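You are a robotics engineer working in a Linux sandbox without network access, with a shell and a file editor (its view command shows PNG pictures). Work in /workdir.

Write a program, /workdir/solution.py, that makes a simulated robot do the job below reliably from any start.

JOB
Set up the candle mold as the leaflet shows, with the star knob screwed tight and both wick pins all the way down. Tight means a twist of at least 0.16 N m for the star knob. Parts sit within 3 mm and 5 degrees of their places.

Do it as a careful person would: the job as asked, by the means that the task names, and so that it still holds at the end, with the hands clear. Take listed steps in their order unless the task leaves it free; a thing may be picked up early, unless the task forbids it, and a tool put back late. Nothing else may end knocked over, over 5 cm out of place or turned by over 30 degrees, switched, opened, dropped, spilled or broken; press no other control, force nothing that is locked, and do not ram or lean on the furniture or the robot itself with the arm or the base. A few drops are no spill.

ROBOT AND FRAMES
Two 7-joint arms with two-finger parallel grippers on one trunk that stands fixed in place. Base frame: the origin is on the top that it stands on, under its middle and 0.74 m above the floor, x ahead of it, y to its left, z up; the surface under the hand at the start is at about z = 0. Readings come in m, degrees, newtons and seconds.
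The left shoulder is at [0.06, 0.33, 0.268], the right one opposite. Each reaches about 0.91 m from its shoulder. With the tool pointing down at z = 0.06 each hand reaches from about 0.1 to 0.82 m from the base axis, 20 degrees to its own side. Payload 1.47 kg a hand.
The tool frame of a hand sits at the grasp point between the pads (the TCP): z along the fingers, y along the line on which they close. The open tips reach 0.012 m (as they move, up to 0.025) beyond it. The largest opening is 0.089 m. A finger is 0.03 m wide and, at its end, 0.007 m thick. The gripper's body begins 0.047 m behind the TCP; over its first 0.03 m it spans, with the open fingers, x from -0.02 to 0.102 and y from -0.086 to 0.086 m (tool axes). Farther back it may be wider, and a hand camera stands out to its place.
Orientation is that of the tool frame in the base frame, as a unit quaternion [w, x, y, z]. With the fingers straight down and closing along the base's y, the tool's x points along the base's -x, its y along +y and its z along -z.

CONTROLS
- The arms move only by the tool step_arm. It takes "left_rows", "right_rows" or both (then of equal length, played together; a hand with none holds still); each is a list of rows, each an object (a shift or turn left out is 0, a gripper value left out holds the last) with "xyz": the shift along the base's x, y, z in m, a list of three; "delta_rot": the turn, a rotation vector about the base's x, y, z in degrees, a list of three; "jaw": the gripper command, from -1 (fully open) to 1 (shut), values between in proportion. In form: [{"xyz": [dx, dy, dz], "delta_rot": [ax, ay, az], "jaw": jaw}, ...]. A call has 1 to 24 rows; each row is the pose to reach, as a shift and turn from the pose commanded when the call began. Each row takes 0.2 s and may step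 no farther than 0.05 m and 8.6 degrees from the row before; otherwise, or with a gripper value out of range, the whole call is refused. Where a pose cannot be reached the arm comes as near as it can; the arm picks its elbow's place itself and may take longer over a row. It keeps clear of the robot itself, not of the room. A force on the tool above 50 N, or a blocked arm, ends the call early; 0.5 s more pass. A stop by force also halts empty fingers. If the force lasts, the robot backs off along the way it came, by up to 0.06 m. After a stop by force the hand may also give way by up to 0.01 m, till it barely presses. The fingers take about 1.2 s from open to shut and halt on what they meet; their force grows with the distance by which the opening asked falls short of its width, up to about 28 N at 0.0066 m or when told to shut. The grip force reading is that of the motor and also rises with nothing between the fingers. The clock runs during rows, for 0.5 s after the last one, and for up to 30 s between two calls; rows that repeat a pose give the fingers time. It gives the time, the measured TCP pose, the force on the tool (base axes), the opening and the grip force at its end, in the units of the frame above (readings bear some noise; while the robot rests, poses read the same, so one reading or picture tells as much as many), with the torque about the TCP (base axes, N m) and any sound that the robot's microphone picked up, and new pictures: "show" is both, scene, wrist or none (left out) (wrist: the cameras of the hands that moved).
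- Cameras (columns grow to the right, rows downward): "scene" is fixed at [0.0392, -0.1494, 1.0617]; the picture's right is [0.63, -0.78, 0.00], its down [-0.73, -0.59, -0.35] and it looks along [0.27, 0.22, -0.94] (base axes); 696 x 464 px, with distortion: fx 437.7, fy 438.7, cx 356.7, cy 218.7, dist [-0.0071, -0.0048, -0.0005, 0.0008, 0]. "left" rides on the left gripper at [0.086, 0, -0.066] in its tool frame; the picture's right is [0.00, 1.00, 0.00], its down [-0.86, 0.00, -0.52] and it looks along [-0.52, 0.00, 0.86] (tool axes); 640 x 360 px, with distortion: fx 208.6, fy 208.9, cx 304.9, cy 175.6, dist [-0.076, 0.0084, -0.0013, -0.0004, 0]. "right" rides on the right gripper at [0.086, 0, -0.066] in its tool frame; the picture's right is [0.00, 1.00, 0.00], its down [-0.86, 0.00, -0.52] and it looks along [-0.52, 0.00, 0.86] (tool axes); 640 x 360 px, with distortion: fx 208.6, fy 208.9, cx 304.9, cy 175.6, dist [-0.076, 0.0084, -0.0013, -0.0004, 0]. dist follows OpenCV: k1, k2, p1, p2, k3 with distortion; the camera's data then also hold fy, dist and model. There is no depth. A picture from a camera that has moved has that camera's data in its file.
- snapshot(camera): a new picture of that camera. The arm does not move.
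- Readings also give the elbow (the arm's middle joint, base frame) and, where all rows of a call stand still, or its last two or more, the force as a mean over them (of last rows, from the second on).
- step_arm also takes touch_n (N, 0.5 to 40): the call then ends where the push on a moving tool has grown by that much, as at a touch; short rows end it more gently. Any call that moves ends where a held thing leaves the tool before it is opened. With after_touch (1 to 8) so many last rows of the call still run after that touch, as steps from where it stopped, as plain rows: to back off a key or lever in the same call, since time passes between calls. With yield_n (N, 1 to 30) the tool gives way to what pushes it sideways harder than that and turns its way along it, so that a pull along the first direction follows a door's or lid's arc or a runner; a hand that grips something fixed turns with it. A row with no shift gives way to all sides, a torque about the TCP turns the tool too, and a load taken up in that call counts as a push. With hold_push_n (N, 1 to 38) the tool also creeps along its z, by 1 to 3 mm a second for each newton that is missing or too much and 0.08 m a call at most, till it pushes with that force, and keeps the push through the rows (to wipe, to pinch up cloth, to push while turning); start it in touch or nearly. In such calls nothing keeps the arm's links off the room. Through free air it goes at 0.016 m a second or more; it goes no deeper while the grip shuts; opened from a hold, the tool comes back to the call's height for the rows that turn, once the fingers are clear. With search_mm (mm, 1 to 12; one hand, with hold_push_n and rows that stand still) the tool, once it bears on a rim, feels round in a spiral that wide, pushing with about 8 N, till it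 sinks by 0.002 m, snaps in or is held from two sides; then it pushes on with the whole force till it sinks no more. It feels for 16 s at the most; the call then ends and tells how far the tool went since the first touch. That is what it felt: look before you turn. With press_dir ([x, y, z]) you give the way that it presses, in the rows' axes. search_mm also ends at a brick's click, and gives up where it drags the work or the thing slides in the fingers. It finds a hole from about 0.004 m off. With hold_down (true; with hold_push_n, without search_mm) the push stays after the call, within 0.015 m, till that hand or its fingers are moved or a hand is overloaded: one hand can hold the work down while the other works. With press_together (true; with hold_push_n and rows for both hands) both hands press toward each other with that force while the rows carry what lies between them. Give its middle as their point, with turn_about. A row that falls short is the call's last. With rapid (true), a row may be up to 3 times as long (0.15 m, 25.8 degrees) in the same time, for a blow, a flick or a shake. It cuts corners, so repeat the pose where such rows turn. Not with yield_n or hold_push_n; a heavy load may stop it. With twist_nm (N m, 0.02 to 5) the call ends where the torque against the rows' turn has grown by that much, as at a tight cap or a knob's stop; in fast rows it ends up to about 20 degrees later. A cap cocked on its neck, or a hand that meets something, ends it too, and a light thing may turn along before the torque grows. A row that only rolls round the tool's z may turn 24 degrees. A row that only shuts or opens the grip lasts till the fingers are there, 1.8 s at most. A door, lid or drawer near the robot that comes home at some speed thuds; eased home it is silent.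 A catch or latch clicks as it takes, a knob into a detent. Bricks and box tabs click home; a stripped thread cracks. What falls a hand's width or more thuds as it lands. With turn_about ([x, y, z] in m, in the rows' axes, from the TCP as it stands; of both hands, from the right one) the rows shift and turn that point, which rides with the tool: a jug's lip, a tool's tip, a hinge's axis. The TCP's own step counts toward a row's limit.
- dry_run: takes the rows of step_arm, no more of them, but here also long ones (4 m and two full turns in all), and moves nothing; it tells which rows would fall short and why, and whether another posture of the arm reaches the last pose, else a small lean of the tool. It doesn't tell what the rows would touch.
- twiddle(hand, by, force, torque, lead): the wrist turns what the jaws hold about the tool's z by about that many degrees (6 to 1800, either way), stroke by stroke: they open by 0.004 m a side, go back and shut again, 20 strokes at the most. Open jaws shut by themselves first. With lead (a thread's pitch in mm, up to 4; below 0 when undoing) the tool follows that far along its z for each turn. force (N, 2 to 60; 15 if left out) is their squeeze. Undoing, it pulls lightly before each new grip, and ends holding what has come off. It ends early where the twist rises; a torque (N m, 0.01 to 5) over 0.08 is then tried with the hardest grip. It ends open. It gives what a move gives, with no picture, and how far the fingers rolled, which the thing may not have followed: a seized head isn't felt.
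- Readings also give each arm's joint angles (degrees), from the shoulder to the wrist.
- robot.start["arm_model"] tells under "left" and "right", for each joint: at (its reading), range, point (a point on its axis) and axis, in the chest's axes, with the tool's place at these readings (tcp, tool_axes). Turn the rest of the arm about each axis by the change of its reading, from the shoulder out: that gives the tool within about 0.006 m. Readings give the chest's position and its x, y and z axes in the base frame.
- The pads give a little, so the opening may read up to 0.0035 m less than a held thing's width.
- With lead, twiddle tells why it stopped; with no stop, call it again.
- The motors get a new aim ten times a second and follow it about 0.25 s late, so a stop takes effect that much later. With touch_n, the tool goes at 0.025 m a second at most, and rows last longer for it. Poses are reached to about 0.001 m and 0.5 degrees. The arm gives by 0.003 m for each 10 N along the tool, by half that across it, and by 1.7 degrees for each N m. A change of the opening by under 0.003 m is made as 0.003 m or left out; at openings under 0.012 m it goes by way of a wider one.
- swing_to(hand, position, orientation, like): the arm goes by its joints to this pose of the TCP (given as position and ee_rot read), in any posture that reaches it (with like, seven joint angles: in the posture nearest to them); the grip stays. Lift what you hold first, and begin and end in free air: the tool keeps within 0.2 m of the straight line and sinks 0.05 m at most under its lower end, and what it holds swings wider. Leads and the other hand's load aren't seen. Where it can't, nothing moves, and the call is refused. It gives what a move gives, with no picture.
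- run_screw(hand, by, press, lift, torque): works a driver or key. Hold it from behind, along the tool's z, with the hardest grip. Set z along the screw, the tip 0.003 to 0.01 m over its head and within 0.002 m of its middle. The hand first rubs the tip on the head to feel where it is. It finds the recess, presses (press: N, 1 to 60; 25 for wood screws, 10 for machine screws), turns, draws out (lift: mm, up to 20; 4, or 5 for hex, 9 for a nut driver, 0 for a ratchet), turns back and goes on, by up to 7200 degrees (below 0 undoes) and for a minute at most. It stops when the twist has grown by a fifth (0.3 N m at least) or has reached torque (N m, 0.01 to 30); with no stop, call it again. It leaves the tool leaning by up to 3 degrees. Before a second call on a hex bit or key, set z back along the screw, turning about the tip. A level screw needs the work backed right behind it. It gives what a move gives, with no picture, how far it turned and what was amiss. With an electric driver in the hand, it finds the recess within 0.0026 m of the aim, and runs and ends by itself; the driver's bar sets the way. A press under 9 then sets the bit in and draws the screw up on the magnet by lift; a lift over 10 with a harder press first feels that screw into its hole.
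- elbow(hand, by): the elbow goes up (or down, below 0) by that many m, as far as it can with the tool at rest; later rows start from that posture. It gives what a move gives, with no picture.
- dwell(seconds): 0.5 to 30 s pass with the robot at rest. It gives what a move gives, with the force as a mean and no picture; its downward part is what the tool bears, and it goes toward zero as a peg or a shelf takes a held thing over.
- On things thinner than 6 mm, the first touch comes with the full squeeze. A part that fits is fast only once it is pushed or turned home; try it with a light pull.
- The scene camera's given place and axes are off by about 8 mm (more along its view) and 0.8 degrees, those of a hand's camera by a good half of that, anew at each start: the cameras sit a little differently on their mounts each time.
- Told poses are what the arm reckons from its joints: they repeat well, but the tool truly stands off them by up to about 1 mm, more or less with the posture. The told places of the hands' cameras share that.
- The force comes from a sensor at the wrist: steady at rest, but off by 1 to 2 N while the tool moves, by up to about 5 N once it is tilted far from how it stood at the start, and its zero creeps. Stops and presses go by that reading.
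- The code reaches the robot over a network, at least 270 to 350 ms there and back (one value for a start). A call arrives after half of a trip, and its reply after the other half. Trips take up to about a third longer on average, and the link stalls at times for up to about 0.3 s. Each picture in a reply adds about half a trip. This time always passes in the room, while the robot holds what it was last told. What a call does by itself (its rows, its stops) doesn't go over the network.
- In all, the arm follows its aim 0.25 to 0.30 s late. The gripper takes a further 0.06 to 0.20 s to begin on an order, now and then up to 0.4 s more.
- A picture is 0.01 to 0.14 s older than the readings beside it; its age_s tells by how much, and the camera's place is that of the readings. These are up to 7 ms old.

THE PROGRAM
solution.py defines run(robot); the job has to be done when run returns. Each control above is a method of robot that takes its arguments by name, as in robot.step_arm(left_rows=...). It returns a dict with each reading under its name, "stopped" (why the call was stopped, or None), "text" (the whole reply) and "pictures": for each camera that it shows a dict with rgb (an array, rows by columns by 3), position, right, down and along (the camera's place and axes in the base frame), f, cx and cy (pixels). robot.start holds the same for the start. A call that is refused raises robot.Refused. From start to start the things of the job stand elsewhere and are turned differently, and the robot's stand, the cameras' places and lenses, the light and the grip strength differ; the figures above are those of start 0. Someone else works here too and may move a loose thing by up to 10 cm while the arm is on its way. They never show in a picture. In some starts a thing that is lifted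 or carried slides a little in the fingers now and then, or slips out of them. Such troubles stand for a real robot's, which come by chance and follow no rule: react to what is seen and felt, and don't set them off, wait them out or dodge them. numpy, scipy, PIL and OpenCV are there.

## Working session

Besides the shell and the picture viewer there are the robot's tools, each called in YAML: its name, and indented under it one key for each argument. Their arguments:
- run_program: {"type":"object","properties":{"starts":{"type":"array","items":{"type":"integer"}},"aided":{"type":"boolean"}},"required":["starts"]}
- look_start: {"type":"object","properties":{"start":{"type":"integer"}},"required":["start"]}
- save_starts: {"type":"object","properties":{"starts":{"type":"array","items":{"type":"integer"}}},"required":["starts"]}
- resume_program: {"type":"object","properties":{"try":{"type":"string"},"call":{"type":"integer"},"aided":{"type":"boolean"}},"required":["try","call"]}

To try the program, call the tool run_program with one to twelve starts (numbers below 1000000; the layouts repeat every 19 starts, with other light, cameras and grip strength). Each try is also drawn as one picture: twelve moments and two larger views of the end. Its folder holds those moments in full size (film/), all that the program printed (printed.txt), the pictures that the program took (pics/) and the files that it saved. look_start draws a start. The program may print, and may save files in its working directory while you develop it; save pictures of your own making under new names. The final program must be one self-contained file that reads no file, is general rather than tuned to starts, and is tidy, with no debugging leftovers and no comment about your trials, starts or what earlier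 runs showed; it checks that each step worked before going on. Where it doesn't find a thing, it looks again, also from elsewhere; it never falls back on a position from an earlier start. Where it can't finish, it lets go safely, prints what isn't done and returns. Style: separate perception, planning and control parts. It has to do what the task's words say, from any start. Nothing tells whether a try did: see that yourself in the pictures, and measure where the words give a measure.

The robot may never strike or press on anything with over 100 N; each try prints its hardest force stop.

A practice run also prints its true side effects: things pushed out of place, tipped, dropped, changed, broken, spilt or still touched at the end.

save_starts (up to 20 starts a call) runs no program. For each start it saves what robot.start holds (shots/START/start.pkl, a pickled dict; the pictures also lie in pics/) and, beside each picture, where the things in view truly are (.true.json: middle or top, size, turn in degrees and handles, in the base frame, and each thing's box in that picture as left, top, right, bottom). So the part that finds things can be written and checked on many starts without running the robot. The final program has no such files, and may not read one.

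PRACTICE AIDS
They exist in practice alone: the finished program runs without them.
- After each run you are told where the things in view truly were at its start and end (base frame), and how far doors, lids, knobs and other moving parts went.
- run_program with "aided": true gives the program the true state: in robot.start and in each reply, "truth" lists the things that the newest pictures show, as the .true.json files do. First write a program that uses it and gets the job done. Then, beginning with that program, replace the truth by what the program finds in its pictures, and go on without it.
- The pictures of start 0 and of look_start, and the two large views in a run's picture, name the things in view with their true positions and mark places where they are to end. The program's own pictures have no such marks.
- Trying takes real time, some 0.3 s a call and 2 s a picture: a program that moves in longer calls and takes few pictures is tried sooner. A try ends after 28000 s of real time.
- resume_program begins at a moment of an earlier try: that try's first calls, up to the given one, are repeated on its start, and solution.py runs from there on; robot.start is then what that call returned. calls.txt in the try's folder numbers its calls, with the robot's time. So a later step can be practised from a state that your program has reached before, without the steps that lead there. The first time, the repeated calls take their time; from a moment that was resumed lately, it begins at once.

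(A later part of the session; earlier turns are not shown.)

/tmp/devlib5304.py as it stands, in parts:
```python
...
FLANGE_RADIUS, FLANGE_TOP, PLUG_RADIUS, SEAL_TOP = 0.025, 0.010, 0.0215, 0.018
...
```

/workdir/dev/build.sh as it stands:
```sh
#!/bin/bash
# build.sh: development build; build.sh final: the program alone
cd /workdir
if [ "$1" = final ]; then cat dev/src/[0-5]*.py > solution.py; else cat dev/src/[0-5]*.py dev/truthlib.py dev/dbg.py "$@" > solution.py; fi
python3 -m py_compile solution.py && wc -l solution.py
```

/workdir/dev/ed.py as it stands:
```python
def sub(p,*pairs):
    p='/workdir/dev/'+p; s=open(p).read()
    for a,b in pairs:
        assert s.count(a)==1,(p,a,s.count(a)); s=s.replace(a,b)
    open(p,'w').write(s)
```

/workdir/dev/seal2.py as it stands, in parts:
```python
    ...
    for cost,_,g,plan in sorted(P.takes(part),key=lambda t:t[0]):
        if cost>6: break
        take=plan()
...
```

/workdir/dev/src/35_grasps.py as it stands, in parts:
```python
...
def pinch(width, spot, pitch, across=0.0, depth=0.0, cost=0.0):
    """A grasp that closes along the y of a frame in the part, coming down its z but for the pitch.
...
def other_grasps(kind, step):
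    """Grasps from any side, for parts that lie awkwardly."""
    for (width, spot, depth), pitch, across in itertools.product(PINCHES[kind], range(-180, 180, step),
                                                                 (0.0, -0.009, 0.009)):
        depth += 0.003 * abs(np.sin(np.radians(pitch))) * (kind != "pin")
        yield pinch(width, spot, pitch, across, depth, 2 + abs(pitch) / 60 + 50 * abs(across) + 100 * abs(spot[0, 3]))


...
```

```bash
cd /workdir/dev; export OMP_NUM_THREADS=1; rm -rf src_bak_037; cp -r src src_bak_037; python3 - <<'EOF'
from ed import sub
sub('src/35_grasps.py',
('''    """Grasps from any side, for parts that lie awkwardly."""
''','''    """Grasps from any side, for parts that lie awkwardly.

    A seal's plug is the last resort, since the shutting fingers may land on the flange.
    """
'''),
('''        yield pinch(width, spot, pitch, across, depth, 2 + abs(pitch) / 60 + 50 * abs(across) + 100 * abs(spot[0, 3]))
''','''        cost = 2 + abs(pitch) / 60 + 50 * abs(across) + 100 * abs(spot[0, 3]) + 4 * (width == 2 * PLUG_RADIUS)
        yield pinch(width, spot, pitch, across, depth, cost)
'''))
EOF
./build.sh; cat data.py | head -20; grep -h -A14 -E ">> take \('se:[rl]-?(20|30|40)'" ../runs/0[123]*/log.txt | grep -E "take|jaw=1.0" | cut -c1-140 | grep -B1 -E "op4[6-9]\.[3-9]|op4[7-9]" | head -40
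```

```text
2303 solution.py
import pickle,glob,sys,json,numpy as np,cv2
sys.path.insert(0,'/workdir/dev')
from sheet import sheet
np.set_printoptions(precision=4,suppress=True,linewidth=200)
def load(run):
    fs=sorted(glob.glob(f'/workdir/runs/{run}/view*.pkl'))
    return [pickle.load(open(f,'rb')) for f in fs] if fs else pickle.load(open(f'/workdir/runs/{run}/log.pkl','rb'))
def tile(ims,cols,out):
    ims=list(ims)
    while len(ims)%cols: ims.append(np.zeros_like(ims[0]))
    cv2.imwrite(out,np.vstack([np.hstack(ims[i:i+cols]) for i in range(0,len(ims),cols)])[:,:,::-1])
RUNS=sorted(r.split('/')[-1] for r in glob.glob('/workdir/runs/009*'))
import subprocess,importlib.util
def lib():
    src=''.join(open(f).read() for f in sorted(glob.glob('/workdir/dev/'+__import__('os').environ.get('SRC','src')+'/[0-5]*.py')))+open('/workdir/dev/truthlib.py').read()
    import os,types; m=types.ModuleType('devlib'); f='/tmp/devlib%d.py'%os.getpid(); open(f,'w').write(src); sys.modules['devlib']=m; exec(compile(src,f,'exec'),m.__dict__); return m
S=lib()
def tool_of(v,side=None):
    side=side or v['side']; w,x,y,z=v['state'][side+'_ee_rot']; return S.frame(S.Rotation.from_quat([x,y,z,w]).as_matrix(),v['state'][side+'_position'])
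def new_mounts(): return {h:S.Mount(np.array([0.086,0,-0.066])) for h in S.SIDES}
>> take ('se:l40', np.float64(8.1))
   c55 t138 step_ l 1x jaw=1.0  -> [203.1, 275.0, 39.2] F[-0.1, -0.3, 1.2] Tz0.02 op46.5 
--
>> take ('se:r-30', 6.1)
   c81 t194 step_ r 1x jaw=1.0  -> [205.3, 279.2, 39.2] F[-0.2, -0.7, 1.0] Tz0.03 op46.5/20 
```

```bash
cd /workdir/dev; export OMP_NUM_THREADS=1; sed -i 's/if cost>6: break/if cost>8: break/; s/\[:12\]/[:5]/' seal2.py; python3 seal2.py 0 7 8 10 14 15 18
```

```text
0 seal [0.205 0.283 0.018] [('tube', [0.265, 0.37]), ('pin', [0.273, 0.281]), ('holder', [0.273, 0.281]), ('yoke', [0.332, 0.325]), ('board', [0.26, 0.325])]
    6.3 right -30 0.05 1.6 3.1 1.6 [-0.  3.] [205. 279.  39.]
    6.9 left -30 0.05 1.6 4.0 1.2 [-0.  3.] [205. 279.  39.]
    7.5 left 40 0.05 2.0 3.8 1.7 [-0.  3.] [205. 275.  39.]
    7.7 left 30 0.05 1.3 4.6 1.8 [-0.  3.] [205. 279.  39.]
    9.5 left -10 0.05 0.6 7.1 1.8 [-0.  3.] [205. 283.  37.]
7 seal [0.205 0.283 0.018] [('tube', [0.265, 0.37]), ('pin', [0.273, 0.281]), ('holder', [0.273, 0.281]), ('yoke', [0.332, 0.325]), ('board', [0.26, 0.325])]
    7.8 left 30 0.05 1.3 4.6 1.8 [-0.  3.] [205. 279.  39.]
    7.8 left 40 0.05 2.0 3.8 2.0 [-0.  3.] [205. 275.  39.]
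    9.3 left -10 0.05 0.6 7.1 1.6 [-0.  3.] [205. 283.  37.]
    10.6 left 0 0.05 2.4 6.7 1.5 [-0.  5.] [214. 286.  37.]
    10.7 left 0 0.05 0.0 9.0 1.7 [-0.  3.] [205. 283.  35.]
8 seal [0.205 0.283 0.018] [('tube', [0.265, 0.37]), ('pin', [0.273, 0.281]), ('holder', [0.273, 0.281]), ('yoke', [0.332, 0.325]), ('board', [0.26, 0.325])]
    7.6 left 40 0.05 2.0 3.8 1.8 [-0.  3.] [205. 275.  39.]
    7.7 left 30 0.05 1.3 4.6 1.8 [-0.  3.] [205. 279.  39.]
    9.4 left -10 0.05 0.6 7.1 1.7 [-0.  3.] [205. 283.  37.]
    10.5 left 0 0.05 0.0 9.0 1.5 [-0.  3.] [205. 283.  35.]
    10.6 left 0 0.05 2.4 6.7 1.5 [-0.  5.] [214. 286.  37.]
10 seal [0.205 0.283 0.018] [('tube', [0.265, 0.37]), ('pin', [0.273, 0.281]), ('holder', [0.273, 0.281]), ('yoke', [0.332, 0.325]), ('board', [0.26, 0.325])]
    6.8 left -30 0.05 1.6 3.9 1.3 [-0.  3.] [205. 279.  39.]
    7.2 right -30 0.05 1.6 3.1 2.5 [-0.  3.] [205. 279.  39.]
    7.5 left 40 0.05 2.0 3.7 1.7 [-0.  3.] [205. 275.  39.]
    7.7 left 30 0.05 1.3 4.5 1.9 [-0.  3.] [205. 279.  39.]
    8.1 left -40 0.05 2.3 4.1 1.7 [-0.  3.] [205. 275.  39.]
14 seal [0.205 0.283 0.018] [('tube', [0.265, 0.37]), ('pin', [0.273, 0.281]), ('holder', [0.273, 0.281]), ('yoke', [0.332, 0.325]), ('board', [0.26, 0.325])]
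    7.6 left 40 0.05 2.0 3.7 1.8 [-0.  3.] [205. 275.  39.]
    7.7 left 30 0.05 1.3 4.6 1.8 [-0.  3.] [205. 279.  39.]
    9.3 left -10 0.05 0.6 7.1 1.6 [-0.  3.] [205. 283.  37.]
    10.5 left 0 0.05 0.0 9.0 1.5 [-0.  3.] [205. 283.  35.]
    10.6 left 0 0.05 2.4 6.6 1.5 [-0.  5.] [214. 286.  37.]
15 seal [0.205 0.283 0.018] [('tube', [0.265, 0.37]), ('pin', [0.273, 0.281]), ('holder', [0.273, 0.281]), ('yoke', [0.332, 0.325]), ('board', [0.26, 0.325])]
    7.0 right -30 0.05 1.6 3.8 1.6 [-0.  3.] [205. 279.  39.]
    7.5 left 40 0.05 2.0 3.7 1.7 [-0.  3.] [205. 275.  39.]
    7.6 left -30 0.05 1.6 4.7 1.2 [-0.  3.] [205. 279.  39.]
    7.7 left 30 0.05 1.3 4.6 1.8 [-0.  3.] [205. 279.  39.]
    9.4 left -10 0.05 0.6 7.1 1.7 [-0.  3.] [205. 283.  37.]
18 seal [0.205 0.283 0.018] [('tube', [0.265, 0.37]), ('pin', [0.273, 0.281]), ('holder', [0.273, 0.281]), ('yoke', [0.332, 0.325]), ('board', [0.26, 0.325])]
    6.7 right -30 0.05 1.6 3.5 1.5 [-0.  3.] [205. 279.  39.]
    7.2 left -30 0.05 1.6 4.4 1.2 [-0.  3.] [205. 279.  39.]
    7.6 left 40 0.05 2.0 3.7 1.8 [-0.  3.] [205. 275.  39.]
    7.7 left 30 0.05 1.3 4.6 1.8 [-0.  3.] [205. 279.  39.]
    9.4 left -10 0.05 0.6 7.1 1.7 [-0.  3.] [205. 283.  37.]
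```

run_program:
  starts: [140,141,143,147,148,151,152,159,160,162,166,167]

```text
start 140: the program ran to its end; ended at 591 s after 226 calls; force stops 0; side effects: none; picture: runs/038_start140/film.png
truly, at the start (base frame, m): mold base middle [0.25, 0.12, 0.062], turned -63.0 degrees; mold seal middle [0.205, 0.283, 0.018], turned -90.0 degrees; mold tube middle [0.265, 0.37, 0.052], turned -90.0 degrees; wick pin middle [0.273, 0.281, 0.07], turned -90.0 degrees; mold seal middle [0.177, -0.169, 0.018], turned -154.0 degrees; mold tube middle [0.252, -0.175, 0.052], turned 81.0 degrees; wick pin middle [0.271, -0.081, 0.07], turned -90.0 degrees; mold yoke middle [0.332, 0.325, 0.018], turned -90.0 degrees; star knob middle [0.224, -0.094, 0.021], turned -164.0 degrees; candle mold leaflet middle [0.505, 0.151, 0.133], turned -83.0 degrees; yoke board middle [0.26, 0.325, 0.025], turned -90.0 degrees; star knob board middle [0.26, -0.125, 0.025], turned -90.0 degrees
truly, at the end (base frame, m): mold base middle [0.253, 0.122, 0.062], turned -61.0 degrees; mold seal middle [0.231, 0.161, 0.019], turned 109.0 degrees; mold tube middle [0.231, 0.162, 0.062], turned -98.0 degrees; wick pin middle [0.275, 0.083, 0.08], turned -162.0 degrees; mold seal middle [0.275, 0.083, 0.019], turned -178.0 degrees; mold tube middle [0.275, 0.083, 0.062], turned 55.0 degrees; wick pin middle [0.231, 0.162, 0.08], turned -175.0 degrees; mold yoke middle [0.253, 0.122, 0.108], turned -61.0 degrees; star knob middle [0.253, 0.122, 0.128], turned 154.0 degrees
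The mold is set up.
se:l10 se:l-30* tu:l0 tu:r10 yo:r0 kn:l0 pi:r0 pi:r0 cpu 96

start 141: the program ran to its end; ended at 395 s after 111 calls; force stops 0; side effects: none; picture: runs/038_start141/film.png
truly, at the start (base frame, m): mold base middle [0.25, 0.118, 0.062], turned -73.0 degrees; mold seal middle [0.205, 0.283, 0.018], turned -90.0 degrees; mold tube middle [0.265, 0.37, 0.052], turned -90.0 degrees; wick pin middle [0.273, 0.281, 0.07], turned -90.0 degrees; mold seal middle [0.163, -0.13, 0.018], turned 144.0 degrees; mold tube middle [0.377, -0.259, 0.024], turned -147.0 degrees; wick pin middle [0.271, -0.081, 0.07], turned -90.0 degrees; mold yoke middle [0.332, 0.325, 0.018], turned -90.0 degrees; star knob middle [0.34, -0.111, 0.021], turned -33.0 degrees; candle mold leaflet middle [0.505, -0.004, 0.133], turned -91.0 degrees; star knob board middle [0.26, -0.125, 0.025], turned -90.0 degrees; yoke board middle [0.26, 0.325, 0.025], turned -90.0 degrees
truly, at the end (base frame, m): mold base middle [0.25, 0.118, 0.062], turned -73.0 degrees; mold seal middle [0.237, 0.161, 0.019], turned 62.0 degrees; mold tube middle [0.263, 0.076, 0.063], turned -65.0 degrees; wick pin middle [0.273, 0.281, 0.07], turned -90.0 degrees; mold seal middle [0.263, 0.075, 0.019], turned -120.0 degrees; mold tube middle [0.46, -0.391, 0.025], turned -149.0 degrees; wick pin middle [0.271, -0.081, 0.07], turned -90.0 degrees; mold yoke middle [0.332, 0.325, 0.018], turned -90.0 degrees; star knob middle [0.34, -0.111, 0.021], turned -33.0 degrees
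At the tube: the tube slipped out.
At the tube: no way was found to take the tube.
At the tube: no way was found to take the tube.
At the tube: no way was found to take the tube.
At the tube: no way was found to take the tube.
Not done: a tube is not fitted, a yoke is not fitted, a knob is not fitted, a pin is not fitted, a pin is not fitted, the knob is not tight.
se:l0 se:l30 tu:r10 tu:r-30 cpu 240

start 143: the program ran to its end; ended at 578 s after 232 calls; force stops 0; side effects: none; picture: runs/038_start143/film.png
truly, at the start (base frame, m): mold base middle [0.26, 0.125, 0.062], turned -113.0 degrees; mold seal middle [0.205, 0.283, 0.018], turned -90.0 degrees; mold tube middle [0.265, 0.37, 0.052], turned -90.0 degrees; wick pin middle [0.273, 0.281, 0.07], turned -90.0 degrees; mold seal middle [0.363, -0.201, 0.016], turned 103.0 degrees; mold tube middle [0.246, -0.267, 0.024], turned -179.0 degrees; wick pin middle [0.271, -0.081, 0.07], turned -90.0 degrees; mold yoke middle [0.332, 0.325, 0.018], turned -90.0 degrees; star knob middle [0.169, -0.191, 0.021], turned 149.0 degrees; candle mold leaflet middle [0.518, 0.163, 0.133], turned -89.0 degrees; yoke board middle [0.26, 0.325, 0.025], turned -90.0 degrees; star knob board middle [0.26, -0.125, 0.025], turned -90.0 degrees
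truly, at the end (base frame, m): mold base middle [0.26, 0.125, 0.062], turned -113.0 degrees; mold seal middle [0.277, 0.166, 0.019], turned 49.0 degrees; mold tube middle [0.242, 0.083, 0.062], turned -104.0 degrees; wick pin middle [0.242, 0.083, 0.08], turned -97.0 degrees; mold seal middle [0.242, 0.083, 0.019], turned 135.0 degrees; mold tube middle [0.277, 0.165, 0.062], turned 76.0 degrees; wick pin middle [0.277, 0.166, 0.08], turned -34.0 degrees; mold yoke middle [0.259, 0.124, 0.108], turned -113.0 degrees; star knob middle [0.26, 0.125, 0.128], turned 50.0 degrees
The mold is set up.
se:r10 se:l-30 tu:r10 tu:r-30 yo:r0 kn:r0 pi:r0 pi:l0 cpu 90

start 147: the program ran to its end; ended at 641 s after 248 calls; force stops 0; side effects: none; picture: runs/038_start147/film.png
truly, at the start (base frame, m): mold base middle [0.251, 0.115, 0.062], turned -73.0 degrees; mold seal middle [0.205, 0.283, 0.018], turned -90.0 degrees; mold tube middle [0.265, 0.37, 0.052], turned -90.0 degrees; wick pin middle [0.273, 0.281, 0.07], turned -90.0 degrees; mold seal middle [0.158, -0.104, 0.016], turned -31.0 degrees; mold tube middle [0.418, -0.203, 0.024], turned -100.0 degrees; wick pin middle [0.271, -0.081, 0.07], turned -90.0 degrees; mold yoke middle [0.332, 0.325, 0.018], turned -90.0 degrees; star knob middle [0.265, -0.193, 0.021], turned -7.0 degrees; star knob board middle [0.26, -0.125, 0.025], turned -90.0 degrees; candle mold leaflet middle [0.492, 0.151, 0.133], turned -85.0 degrees; yoke board middle [0.26, 0.325, 0.025], turned -90.0 degrees
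truly, at the end (base frame, m): mold base middle [0.259, 0.122, 0.062], turned -66.0 degrees; mold tube middle [0.278, 0.081, 0.062], turned -55.0 degrees; wick pin middle [0.24, 0.164, 0.08], turned 155.0 degrees; mold seal middle [0.278, 0.081, 0.019], turned 95.0 degrees; mold tube middle [0.241, 0.164, 0.062], turned -137.0 degrees; wick pin middle [0.277, 0.082, 0.08], turned 0.0 degrees; mold yoke middle [0.259, 0.122, 0.108], turned -66.0 degrees; star knob middle [0.259, 0.122, 0.128], turned -64.0 degrees
At the seal: the left arm was stopped on its way: stopped (left hand): the held thing left the tool; the commanded pose is now the measured one.
The mold is set up.
se:l0 se:l0 se:l40 tu:r10 tu:r-30 yo:r0 kn:l0 pi:l0 pi:r0 cpu 111

start 148: the program ran to its end; ended at 613 s after 226 calls; force stops 0; side effects: none; picture: runs/038_start148/film.png
truly, at the start (base frame, m): mold base middle [0.25, 0.124, 0.062], turned -84.0 degrees; mold seal middle [0.205, 0.283, 0.018], turned -90.0 degrees; mold tube middle [0.265, 0.37, 0.052], turned -90.0 degrees; wick pin middle [0.273, 0.281, 0.07], turned -90.0 degrees; mold seal middle [0.156, -0.143, 0.016], turned -137.0 degrees; mold tube middle [0.338, -0.263, 0.024], turned 3.0 degrees; wick pin middle [0.271, -0.081, 0.07], turned -90.0 degrees; mold yoke middle [0.332, 0.325, 0.018], turned -90.0 degrees; star knob middle [0.261, -0.199, 0.021], turned -120.0 degrees; star knob board middle [0.26, -0.125, 0.025], turned -90.0 degrees; candle mold leaflet middle [0.497, 0.131, 0.133], turned -89.0 degrees; yoke board middle [0.26, 0.325, 0.025], turned -90.0 degrees
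truly, at the end (base frame, m): mold base middle [0.25, 0.125, 0.062], turned -84.0 degrees; mold seal middle [0.245, 0.17, 0.019], turned 161.0 degrees; mold tube middle [0.254, 0.081, 0.062], turned -76.0 degrees; wick pin middle [0.245, 0.171, 0.08], turned -19.0 degrees; mold seal middle [0.255, 0.08, 0.019], turned -78.0 degrees; mold tube middle [0.245, 0.17, 0.062], turned -121.0 degrees; wick pin middle [0.255, 0.081, 0.08], turned -18.0 degrees; mold yoke middle [0.25, 0.126, 0.108], turned -84.0 degrees; star knob middle [0.25, 0.125, 0.128], turned -167.0 degrees
The mold is set up.
se:l10 se:l0 tu:r10 tu:r-30 yo:r0 kn:l0 pi:l0 pi:r0 cpu 102

start 151: the program ran to its end; ended at 678 s after 263 calls; force stops 0; side effects: none; picture: runs/038_start151/film.png
truly, at the start (base frame, m): mold base middle [0.256, 0.129, 0.062], turned -80.0 degrees; mold seal middle [0.205, 0.283, 0.018], turned -90.0 degrees; mold tube middle [0.265, 0.37, 0.052], turned -90.0 degrees; wick pin middle [0.273, 0.281, 0.07], turned -90.0 degrees; mold seal middle [0.161, -0.202, 0.018], turned -91.0 degrees; mold tube middle [0.285, -0.209, 0.052], turned 106.0 degrees; wick pin middle [0.267, -0.098, 0.07], turned -92.0 degrees; mold yoke middle [0.332, 0.325, 0.018], turned -90.0 degrees; star knob middle [0.377, -0.106, 0.016], turned 104.0 degrees; candle mold leaflet middle [0.532, 0.073, 0.133], turned -85.0 degrees; star knob board middle [0.255, -0.142, 0.025], turned -92.0 degrees; yoke board middle [0.26, 0.325, 0.025], turned -90.0 degrees
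truly, at the end (base frame, m): mold base middle [0.257, 0.13, 0.062], turned -79.0 degrees; mold seal middle [0.266, 0.087, 0.019], turned -107.0 degrees; mold tube middle [0.267, 0.087, 0.062], turned -71.0 degrees; wick pin middle [0.248, 0.175, 0.08], turned -34.0 degrees; mold seal middle [0.249, 0.175, 0.019], turned -117.0 degrees; mold tube middle [0.248, 0.175, 0.062], turned 96.0 degrees; wick pin middle [0.266, 0.086, 0.08], turned -18.0 degrees; mold yoke middle [0.257, 0.131, 0.108], turned -79.0 degrees; star knob middle [0.257, 0.13, 0.128], turned 151.0 degrees
At the knob: things at the knob are not as they were.
The mold is set up.
se:r-20 se:l40 tu:l0 tu:r10 yo:r0 kn:l-75* kn:r60* kn:l0 kn:l0 pi:r0 pi:l0 cpu 127

start 152: the program ran to its end; ended at 594 s after 231 calls; force stops 0; side effects: none; picture: runs/038_start152/film.png
truly, at the start (base frame, m): mold base middle [0.261, 0.128, 0.062], turned -85.0 degrees; mold seal middle [0.205, 0.283, 0.018], turned -90.0 degrees; mold tube middle [0.265, 0.37, 0.052], turned -90.0 degrees; wick pin middle [0.273, 0.281, 0.07], turned -90.0 degrees; mold seal middle [0.201, -0.083, 0.018], turned -90.0 degrees; mold tube middle [0.382, -0.258, 0.025], turned 7.0 degrees; wick pin middle [0.269, -0.081, 0.07], turned -90.0 degrees; mold yoke middle [0.332, 0.325, 0.018], turned -90.0 degrees; star knob middle [0.19, -0.202, 0.021], turned 169.0 degrees; candle mold leaflet middle [0.532, 0.119, 0.133], turned -82.0 degrees; yoke board middle [0.26, 0.325, 0.025], turned -90.0 degrees; star knob board middle [0.257, -0.125, 0.025], turned -90.0 degrees
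truly, at the end (base frame, m): mold base middle [0.261, 0.128, 0.062], turned -85.0 degrees; mold seal middle [0.257, 0.173, 0.019], turned 152.0 degrees; mold tube middle [0.264, 0.084, 0.062], turned -71.0 degrees; wick pin middle [0.265, 0.084, 0.08], turned -48.0 degrees; mold seal middle [0.265, 0.084, 0.019], turned -138.0 degrees; mold tube middle [0.257, 0.173, 0.062], turned -20.0 degrees; mold yoke middle [0.261, 0.128, 0.108], turned -85.0 degrees; star knob middle [0.261, 0.128, 0.128], turned 145.0 degrees
The mold is set up.
se:r0 se:l0 tu:r10 tu:r-30 yo:r0 kn:r0 pi:r0 pi:r0 cpu 88

start 159: the program ran to its end; ended at 589 s after 231 calls; force stops 0; side effects: none; picture: runs/038_start159/film.png
truly, at the start (base frame, m): mold base middle [0.25, 0.12, 0.062], turned -63.0 degrees; mold seal middle [0.205, 0.283, 0.018], turned -90.0 degrees; mold tube middle [0.265, 0.37, 0.052], turned -90.0 degrees; wick pin middle [0.273, 0.281, 0.07], turned -90.0 degrees; mold seal middle [0.177, -0.169, 0.018], turned -154.0 degrees; mold tube middle [0.252, -0.175, 0.052], turned 81.0 degrees; wick pin middle [0.271, -0.081, 0.07], turned -90.0 degrees; mold yoke middle [0.332, 0.325, 0.018], turned -90.0 degrees; star knob middle [0.224, -0.094, 0.021], turned -164.0 degrees; candle mold leaflet middle [0.505, 0.151, 0.133], turned -83.0 degrees; yoke board middle [0.26, 0.325, 0.025], turned -90.0 degrees; star knob board middle [0.26, -0.125, 0.025], turned -90.0 degrees
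truly, at the end (base frame, m): mold base middle [0.251, 0.124, 0.062], turned -64.0 degrees; mold seal middle [0.23, 0.165, 0.019], turned 180.0 degrees; mold tube middle [0.23, 0.165, 0.062], turned -84.0 degrees; wick pin middle [0.271, 0.085, 0.08], turned -164.0 degrees; mold seal middle [0.271, 0.084, 0.019], turned 166.0 degrees; mold tube middle [0.271, 0.084, 0.062], turned 43.0 degrees; wick pin middle [0.231, 0.165, 0.08], turned 171.0 degrees; mold yoke middle [0.251, 0.125, 0.108], turned -63.0 degrees; star knob middle [0.251, 0.124, 0.128], turned 117.0 degrees
The mold is set up.
se:l10 se:l0 tu:l0 tu:r10 yo:r0 kn:l0 pi:r0 pi:r0 cpu 95

start 160: the program ran to its end; ended at 597 s after 223 calls; force stops 0; side effects: none; picture: runs/038_start160/film.png
truly, at the start (base frame, m): mold base middle [0.25, 0.118, 0.062], turned -73.0 degrees; mold seal middle [0.205, 0.283, 0.018], turned -90.0 degrees; mold tube middle [0.265, 0.37, 0.052], turned -90.0 degrees; wick pin middle [0.273, 0.281, 0.07], turned -90.0 degrees; mold seal middle [0.163, -0.13, 0.018], turned 144.0 degrees; mold tube middle [0.377, -0.259, 0.024], turned -147.0 degrees; wick pin middle [0.271, -0.081, 0.07], turned -90.0 degrees; mold yoke middle [0.332, 0.325, 0.018], turned -90.0 degrees; star knob middle [0.34, -0.111, 0.021], turned -33.0 degrees; candle mold leaflet middle [0.505, -0.004, 0.133], turned -91.0 degrees; yoke board middle [0.26, 0.325, 0.025], turned -90.0 degrees; star knob board middle [0.26, -0.125, 0.025], turned -90.0 degrees
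truly, at the end (base frame, m): mold base middle [0.251, 0.119, 0.062], turned -73.0 degrees; mold seal middle [0.264, 0.076, 0.019], turned -112.0 degrees; mold tube middle [0.237, 0.162, 0.062], turned -103.0 degrees; wick pin middle [0.264, 0.077, 0.08], turned -31.0 degrees; mold seal middle [0.237, 0.162, 0.019], turned 85.0 degrees; mold tube middle [0.264, 0.077, 0.062], turned -15.0 degrees; wick pin middle [0.237, 0.162, 0.08], turned -19.0 degrees; mold yoke middle [0.25, 0.119, 0.108], turned -73.0 degrees; star knob middle [0.251, 0.119, 0.128], turned -74.0 degrees
The mold is set up.
se:l0 se:l40 tu:r10 tu:r-30 yo:r0 kn:l0 pi:r0 pi:r0 cpu 96

start 162: the program ran to its end; ended at 711 s after 263 calls; force stops 0; side effects: none; picture: runs/038_start162/film.png
truly, at the start (base frame, m): mold base middle [0.26, 0.125, 0.062], turned -113.0 degrees; mold seal middle [0.205, 0.283, 0.018], turned -90.0 degrees; mold tube middle [0.265, 0.37, 0.052], turned -90.0 degrees; wick pin middle [0.273, 0.281, 0.07], turned -90.0 degrees; mold seal middle [0.363, -0.201, 0.016], turned 103.0 degrees; mold tube middle [0.246, -0.267, 0.024], turned -179.0 degrees; wick pin middle [0.271, -0.081, 0.07], turned -90.0 degrees; mold yoke middle [0.332, 0.325, 0.018], turned -90.0 degrees; star knob middle [0.169, -0.191, 0.021], turned 149.0 degrees; candle mold leaflet middle [0.518, 0.163, 0.133], turned -89.0 degrees; star knob board middle [0.26, -0.125, 0.025], turned -90.0 degrees; yoke board middle [0.26, 0.325, 0.025], turned -90.0 degrees
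truly, at the end (base frame, m): mold base middle [0.26, 0.125, 0.062], turned -113.0 degrees; mold seal middle [0.277, 0.166, 0.019], turned -116.0 degrees; mold tube middle [0.242, 0.084, 0.062], turned -143.0 degrees; wick pin middle [0.242, 0.083, 0.08], turned -84.0 degrees; mold seal middle [0.242, 0.084, 0.019], turned 133.0 degrees; mold tube middle [0.277, 0.166, 0.062], turned 76.0 degrees; wick pin middle [0.278, 0.166, 0.08], turned -23.0 degrees; mold yoke middle [0.26, 0.125, 0.108], turned -113.0 degrees; star knob middle [0.26, 0.125, 0.128], turned 57.0 degrees
At the seal: things at the seal are not as they were.
At the seal: the left hand did not arrive: stopped in row 7 (left hand): the force on the tool changed by as much as was asked; the commanded pose now lies on the row's line, as far along as the tool got.
At the seal: the left hand did not arrive: stopped in row 6 (left hand): the force on the tool changed by as much as was asked; the commanded pose now lies on the row's line, as far along as the tool got.
At the seal: the left hand did not arrive: stopped in row 7 (left hand): the force on the tool changed by as much as was asked; the commanded pose now lies on the row's line, as far along as the tool got.
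The mold is set up.
se:r10 se:l-40 se:l0 se:l0 se:l0 se:l0 tu:l10 tu:r-30 yo:r0 kn:r0 pi:r0 pi:l0 cpu 163

start 166: the program ran to its end; ended at 383 s after 110 calls; force stops 0; side effects: none; picture: runs/038_start166/film.png
truly, at the start (base frame, m): mold base middle [0.251, 0.115, 0.062], turned -73.0 degrees; mold seal middle [0.205, 0.283, 0.018], turned -90.0 degrees; mold tube middle [0.265, 0.37, 0.052], turned -90.0 degrees; wick pin middle [0.273, 0.281, 0.07], turned -90.0 degrees; mold seal middle [0.158, -0.104, 0.016], turned -31.0 degrees; mold tube middle [0.418, -0.203, 0.024], turned -100.0 degrees; wick pin middle [0.271, -0.081, 0.07], turned -90.0 degrees; mold yoke middle [0.332, 0.325, 0.018], turned -90.0 degrees; star knob middle [0.265, -0.193, 0.021], turned -7.0 degrees; candle mold leaflet middle [0.492, 0.151, 0.133], turned -85.0 degrees; star knob board middle [0.26, -0.125, 0.025], turned -90.0 degrees; yoke board middle [0.26, 0.325, 0.025], turned -90.0 degrees
truly, at the end (base frame, m): mold base middle [0.251, 0.115, 0.062], turned -73.0 degrees; mold seal middle [0.264, 0.072, 0.019], turned -115.0 degrees; mold tube middle [0.238, 0.157, 0.063], turned -90.0 degrees; wick pin middle [0.273, 0.281, 0.07], turned -90.0 degrees; mold seal middle [0.238, 0.158, 0.019], turned 43.0 degrees; mold tube middle [0.391, -0.192, 0.043], turned -20.0 degrees; wick pin middle [0.271, -0.081, 0.07], turned -90.0 degrees; mold yoke middle [0.332, 0.325, 0.018], turned -90.0 degrees; star knob middle [0.265, -0.193, 0.021], turned -6.0 degrees
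At the tube: the tube slipped out.
At the tube: no way was found to take the tube.
At the tube: no way was found to take the tube.
At the tube: no way was found to take the tube.
At the tube: no way was found to take the tube.
Not done: a tube is not fitted, a yoke is not fitted, a knob is not fitted, a pin is not fitted, a pin is not fitted, the knob is not tight.
se:l10 se:l40 tu:r10 tu:r-30 cpu 540

start 167: the program ran to its end; ended at 637 s after 232 calls; force stops 0; side effects: none; picture: runs/038_start167/film.png
truly, at the start (base frame, m): mold base middle [0.25, 0.124, 0.062], turned -84.0 degrees; mold seal middle [0.205, 0.283, 0.018], turned -90.0 degrees; mold tube middle [0.265, 0.37, 0.052], turned -90.0 degrees; wick pin middle [0.273, 0.281, 0.07], turned -90.0 degrees; mold seal middle [0.156, -0.143, 0.016], turned -137.0 degrees; mold tube middle [0.338, -0.263, 0.024], turned 3.0 degrees; wick pin middle [0.271, -0.081, 0.07], turned -90.0 degrees; mold yoke middle [0.332, 0.325, 0.018], turned -90.0 degrees; star knob middle [0.261, -0.199, 0.021], turned -120.0 degrees; star knob board middle [0.26, -0.125, 0.025], turned -90.0 degrees; candle mold leaflet middle [0.497, 0.131, 0.133], turned -89.0 degrees; yoke board middle [0.26, 0.325, 0.025], turned -90.0 degrees
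truly, at the end (base frame, m): mold base middle [0.251, 0.125, 0.062], turned -85.0 degrees; mold seal middle [0.254, 0.081, 0.019], turned -116.0 degrees; mold tube middle [0.247, 0.17, 0.062], turned -176.0 degrees; wick pin middle [0.247, 0.17, 0.08], turned -19.0 degrees; mold seal middle [0.247, 0.17, 0.019], turned -108.0 degrees; mold tube middle [0.254, 0.081, 0.062], turned 122.0 degrees; wick pin middle [0.255, 0.08, 0.08], turned -31.0 degrees; mold yoke middle [0.251, 0.125, 0.108], turned -85.0 degrees; star knob middle [0.251, 0.125, 0.128], turned -160.0 degrees
At the tube: things at the tube are not as they were.
The mold is set up.
se:l10 se:l40 tu:r10 tu:l-20 tu:l-60 yo:r0 kn:l0 pi:r0 pi:l0 cpu 101
```

```bash
cd /workdir; for s in 141 166; do echo "=== $s"; awk '/take \(.tu:r-30/{f=1} f' runs/038_start$s/log.txt | cut -c1-220 | head -70; done
```

```text
=== 141
>> take ('tu:r-30', 5.9)
   c95 t252 swing r   -> [471.9, -320.8, 425.1] F[-0.1, 0.0, 0.1] Tz0.0 op67.3/0 
   c96 t255 swing r   -> [418.8, -321.5, 175.3] F[-0.1, 0.0, 0.6] Tz-0.06 op67.3/0 
>> look_at 
   c97 view29
<< look_at ('tube', None, 0.44)
   c98 t257 step_ r 3x xyz=[0.0, 0.0, -114.5]  -> [419.7, -321.8, 60.0] F[0.3, -0.3, 0.9] Tz-0.04 op67.3/0 
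>> look_at 
   c99 view30
<< look_at ('tube', None, 0.49)
   c100 t261 step_ r 6x xyz=[-19.9, 30.2, -18.7] delta_rot=[-1.71, -0.85, -0.6] {'touch_n': 5} -> [399.7, -290.9, 42.0] F[0.0, 0.0, 0.8] Tz-0.04 op67.3/0 
   c101 t263 step_ r 1x jaw=1.0  -> [399.8, -291.1, 42.1] F[0.1, 0.0, 1.1] Tz-0.03 op48.1/27 
   c102 t265 step_ r 5x xyz=[0.0, 0.0, 144.8] delta_rot=[1.71, 0.85, 0.6]  -> [399.1, -290.6, 187.2] F[-0.2, 0.2, 0.8] Tz-0.05 op35.1/1 stopped in row 5 (right hand): the held thing left the tool; the commanded pose is n
   c103 t266 step_ r 1x xyz=[0.0, -0.8, -0.6] delta_rot=[0.13, -0.0, 0.19]  -> [398.4, -291.6, 186.0] F[0.0, 0.2, 0.6] Tz-0.04 op0.0/23 
   c104 view31
>> check_hold 
!! check_hold Moved the tube slipped out
!! take Moved the tube slipped out
   c105 t269 step_ r 1x jaw=-0.5  -> [398.5, -291.6, 186.1] F[-0.1, 0.2, 0.7] Tz-0.05 op67.3/0 
>> search 
   c106 view32
>> fetch 
!! fetch Stuck no way was found to take the tube
>> search 
   c107 view33
>> fetch 
!! fetch Stuck no way was found to take the tube
>> search 
   c108 view34
>> fetch 
!! fetch Stuck no way was found to take the tube
>> search 
   c109 view35
>> fetch 
!! fetch Stuck no way was found to take the tube
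   c110 t395 swing r   -> [200.1, -599.7, 400.3] F[0.1, 0.2, 0.0] Tz-0.01 op67.3/0 
=== 166
>> take ('tu:r-30', 5.5)
   c95 t240 swing r   -> [390.2, -243.0, 415.2] F[0.7, 0.1, -0.4] Tz0.03 op67.2/0 
   c96 t242 swing r   -> [487.1, -218.0, 175.4] F[0.3, 0.5, -0.2] Tz0.07 op67.2/0 
>> look_at 
   c97 view29
<< look_at ('tube', None, 0.47)
   c98 t245 step_ r 4x xyz=[0.0, 0.0, -125.6]  -> [487.0, -217.5, 49.1] F[0.5, 0.2, -0.2] Tz0.03 op67.2/0 
>> look_at 
   c99 view30
<< look_at ('tube', None, 0.49)
   c100 t249 step_ r 6x xyz=[-34.1, 8.5, -19.9] delta_rot=[-0.1, -1.14, -0.07] {'touch_n': 5} -> [453.0, -209.3, 30.3] F[0.6, 0.4, -0.8] Tz0.07 op67.2/0 
   c101 t251 step_ r 1x jaw=1.0  -> [452.8, -209.5, 29.5] F[0.5, 0.2, 0.3] Tz0.09 op48.7/25 
   c102 t253 step_ r 5x xyz=[0.0, 0.0, 145.6] delta_rot=[0.1, 1.14, 0.07]  -> [452.1, -209.2, 174.9] F[0.3, -0.1, -1.2] Tz-0.03 op29.7/1 stopped in row 5 (right hand): the held thing left the tool; the commanded pose is 
   c103 t254 step_ r 1x xyz=[0.5, 0.0, 0.3] delta_rot=[0.07, 0.16, -0.18]  -> [452.1, -209.3, 174.8] F[0.4, 0.3, -0.5] Tz0.04 op0.0/19 
   c104 view31
>> check_hold 
!! check_hold Moved the tube slipped out
!! take Moved the tube slipped out
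   c105 t257 step_ r 1x jaw=-0.5  -> [452.3, -209.3, 175.0] F[0.5, 0.0, -0.2] Tz0.01 op66.4/0 
>> search 
   c106 view32
>> fetch 
!! fetch Stuck no way was found to take the tube
>> search 
   c107 view33
>> fetch 
!! fetch Stuck no way was found to take the tube
>> search 
   c108 view34
>> fetch 
!! fetch Stuck no way was found to take the tube
>> search 
   c109 view35
>> fetch 
!! fetch Stuck no way was found to take the tube
   c110 t383 swing r   -> [199.9, -599.8, 400.1] F[0.4, -0.1, -0.9] Tz0.0 op66.4/0 
```

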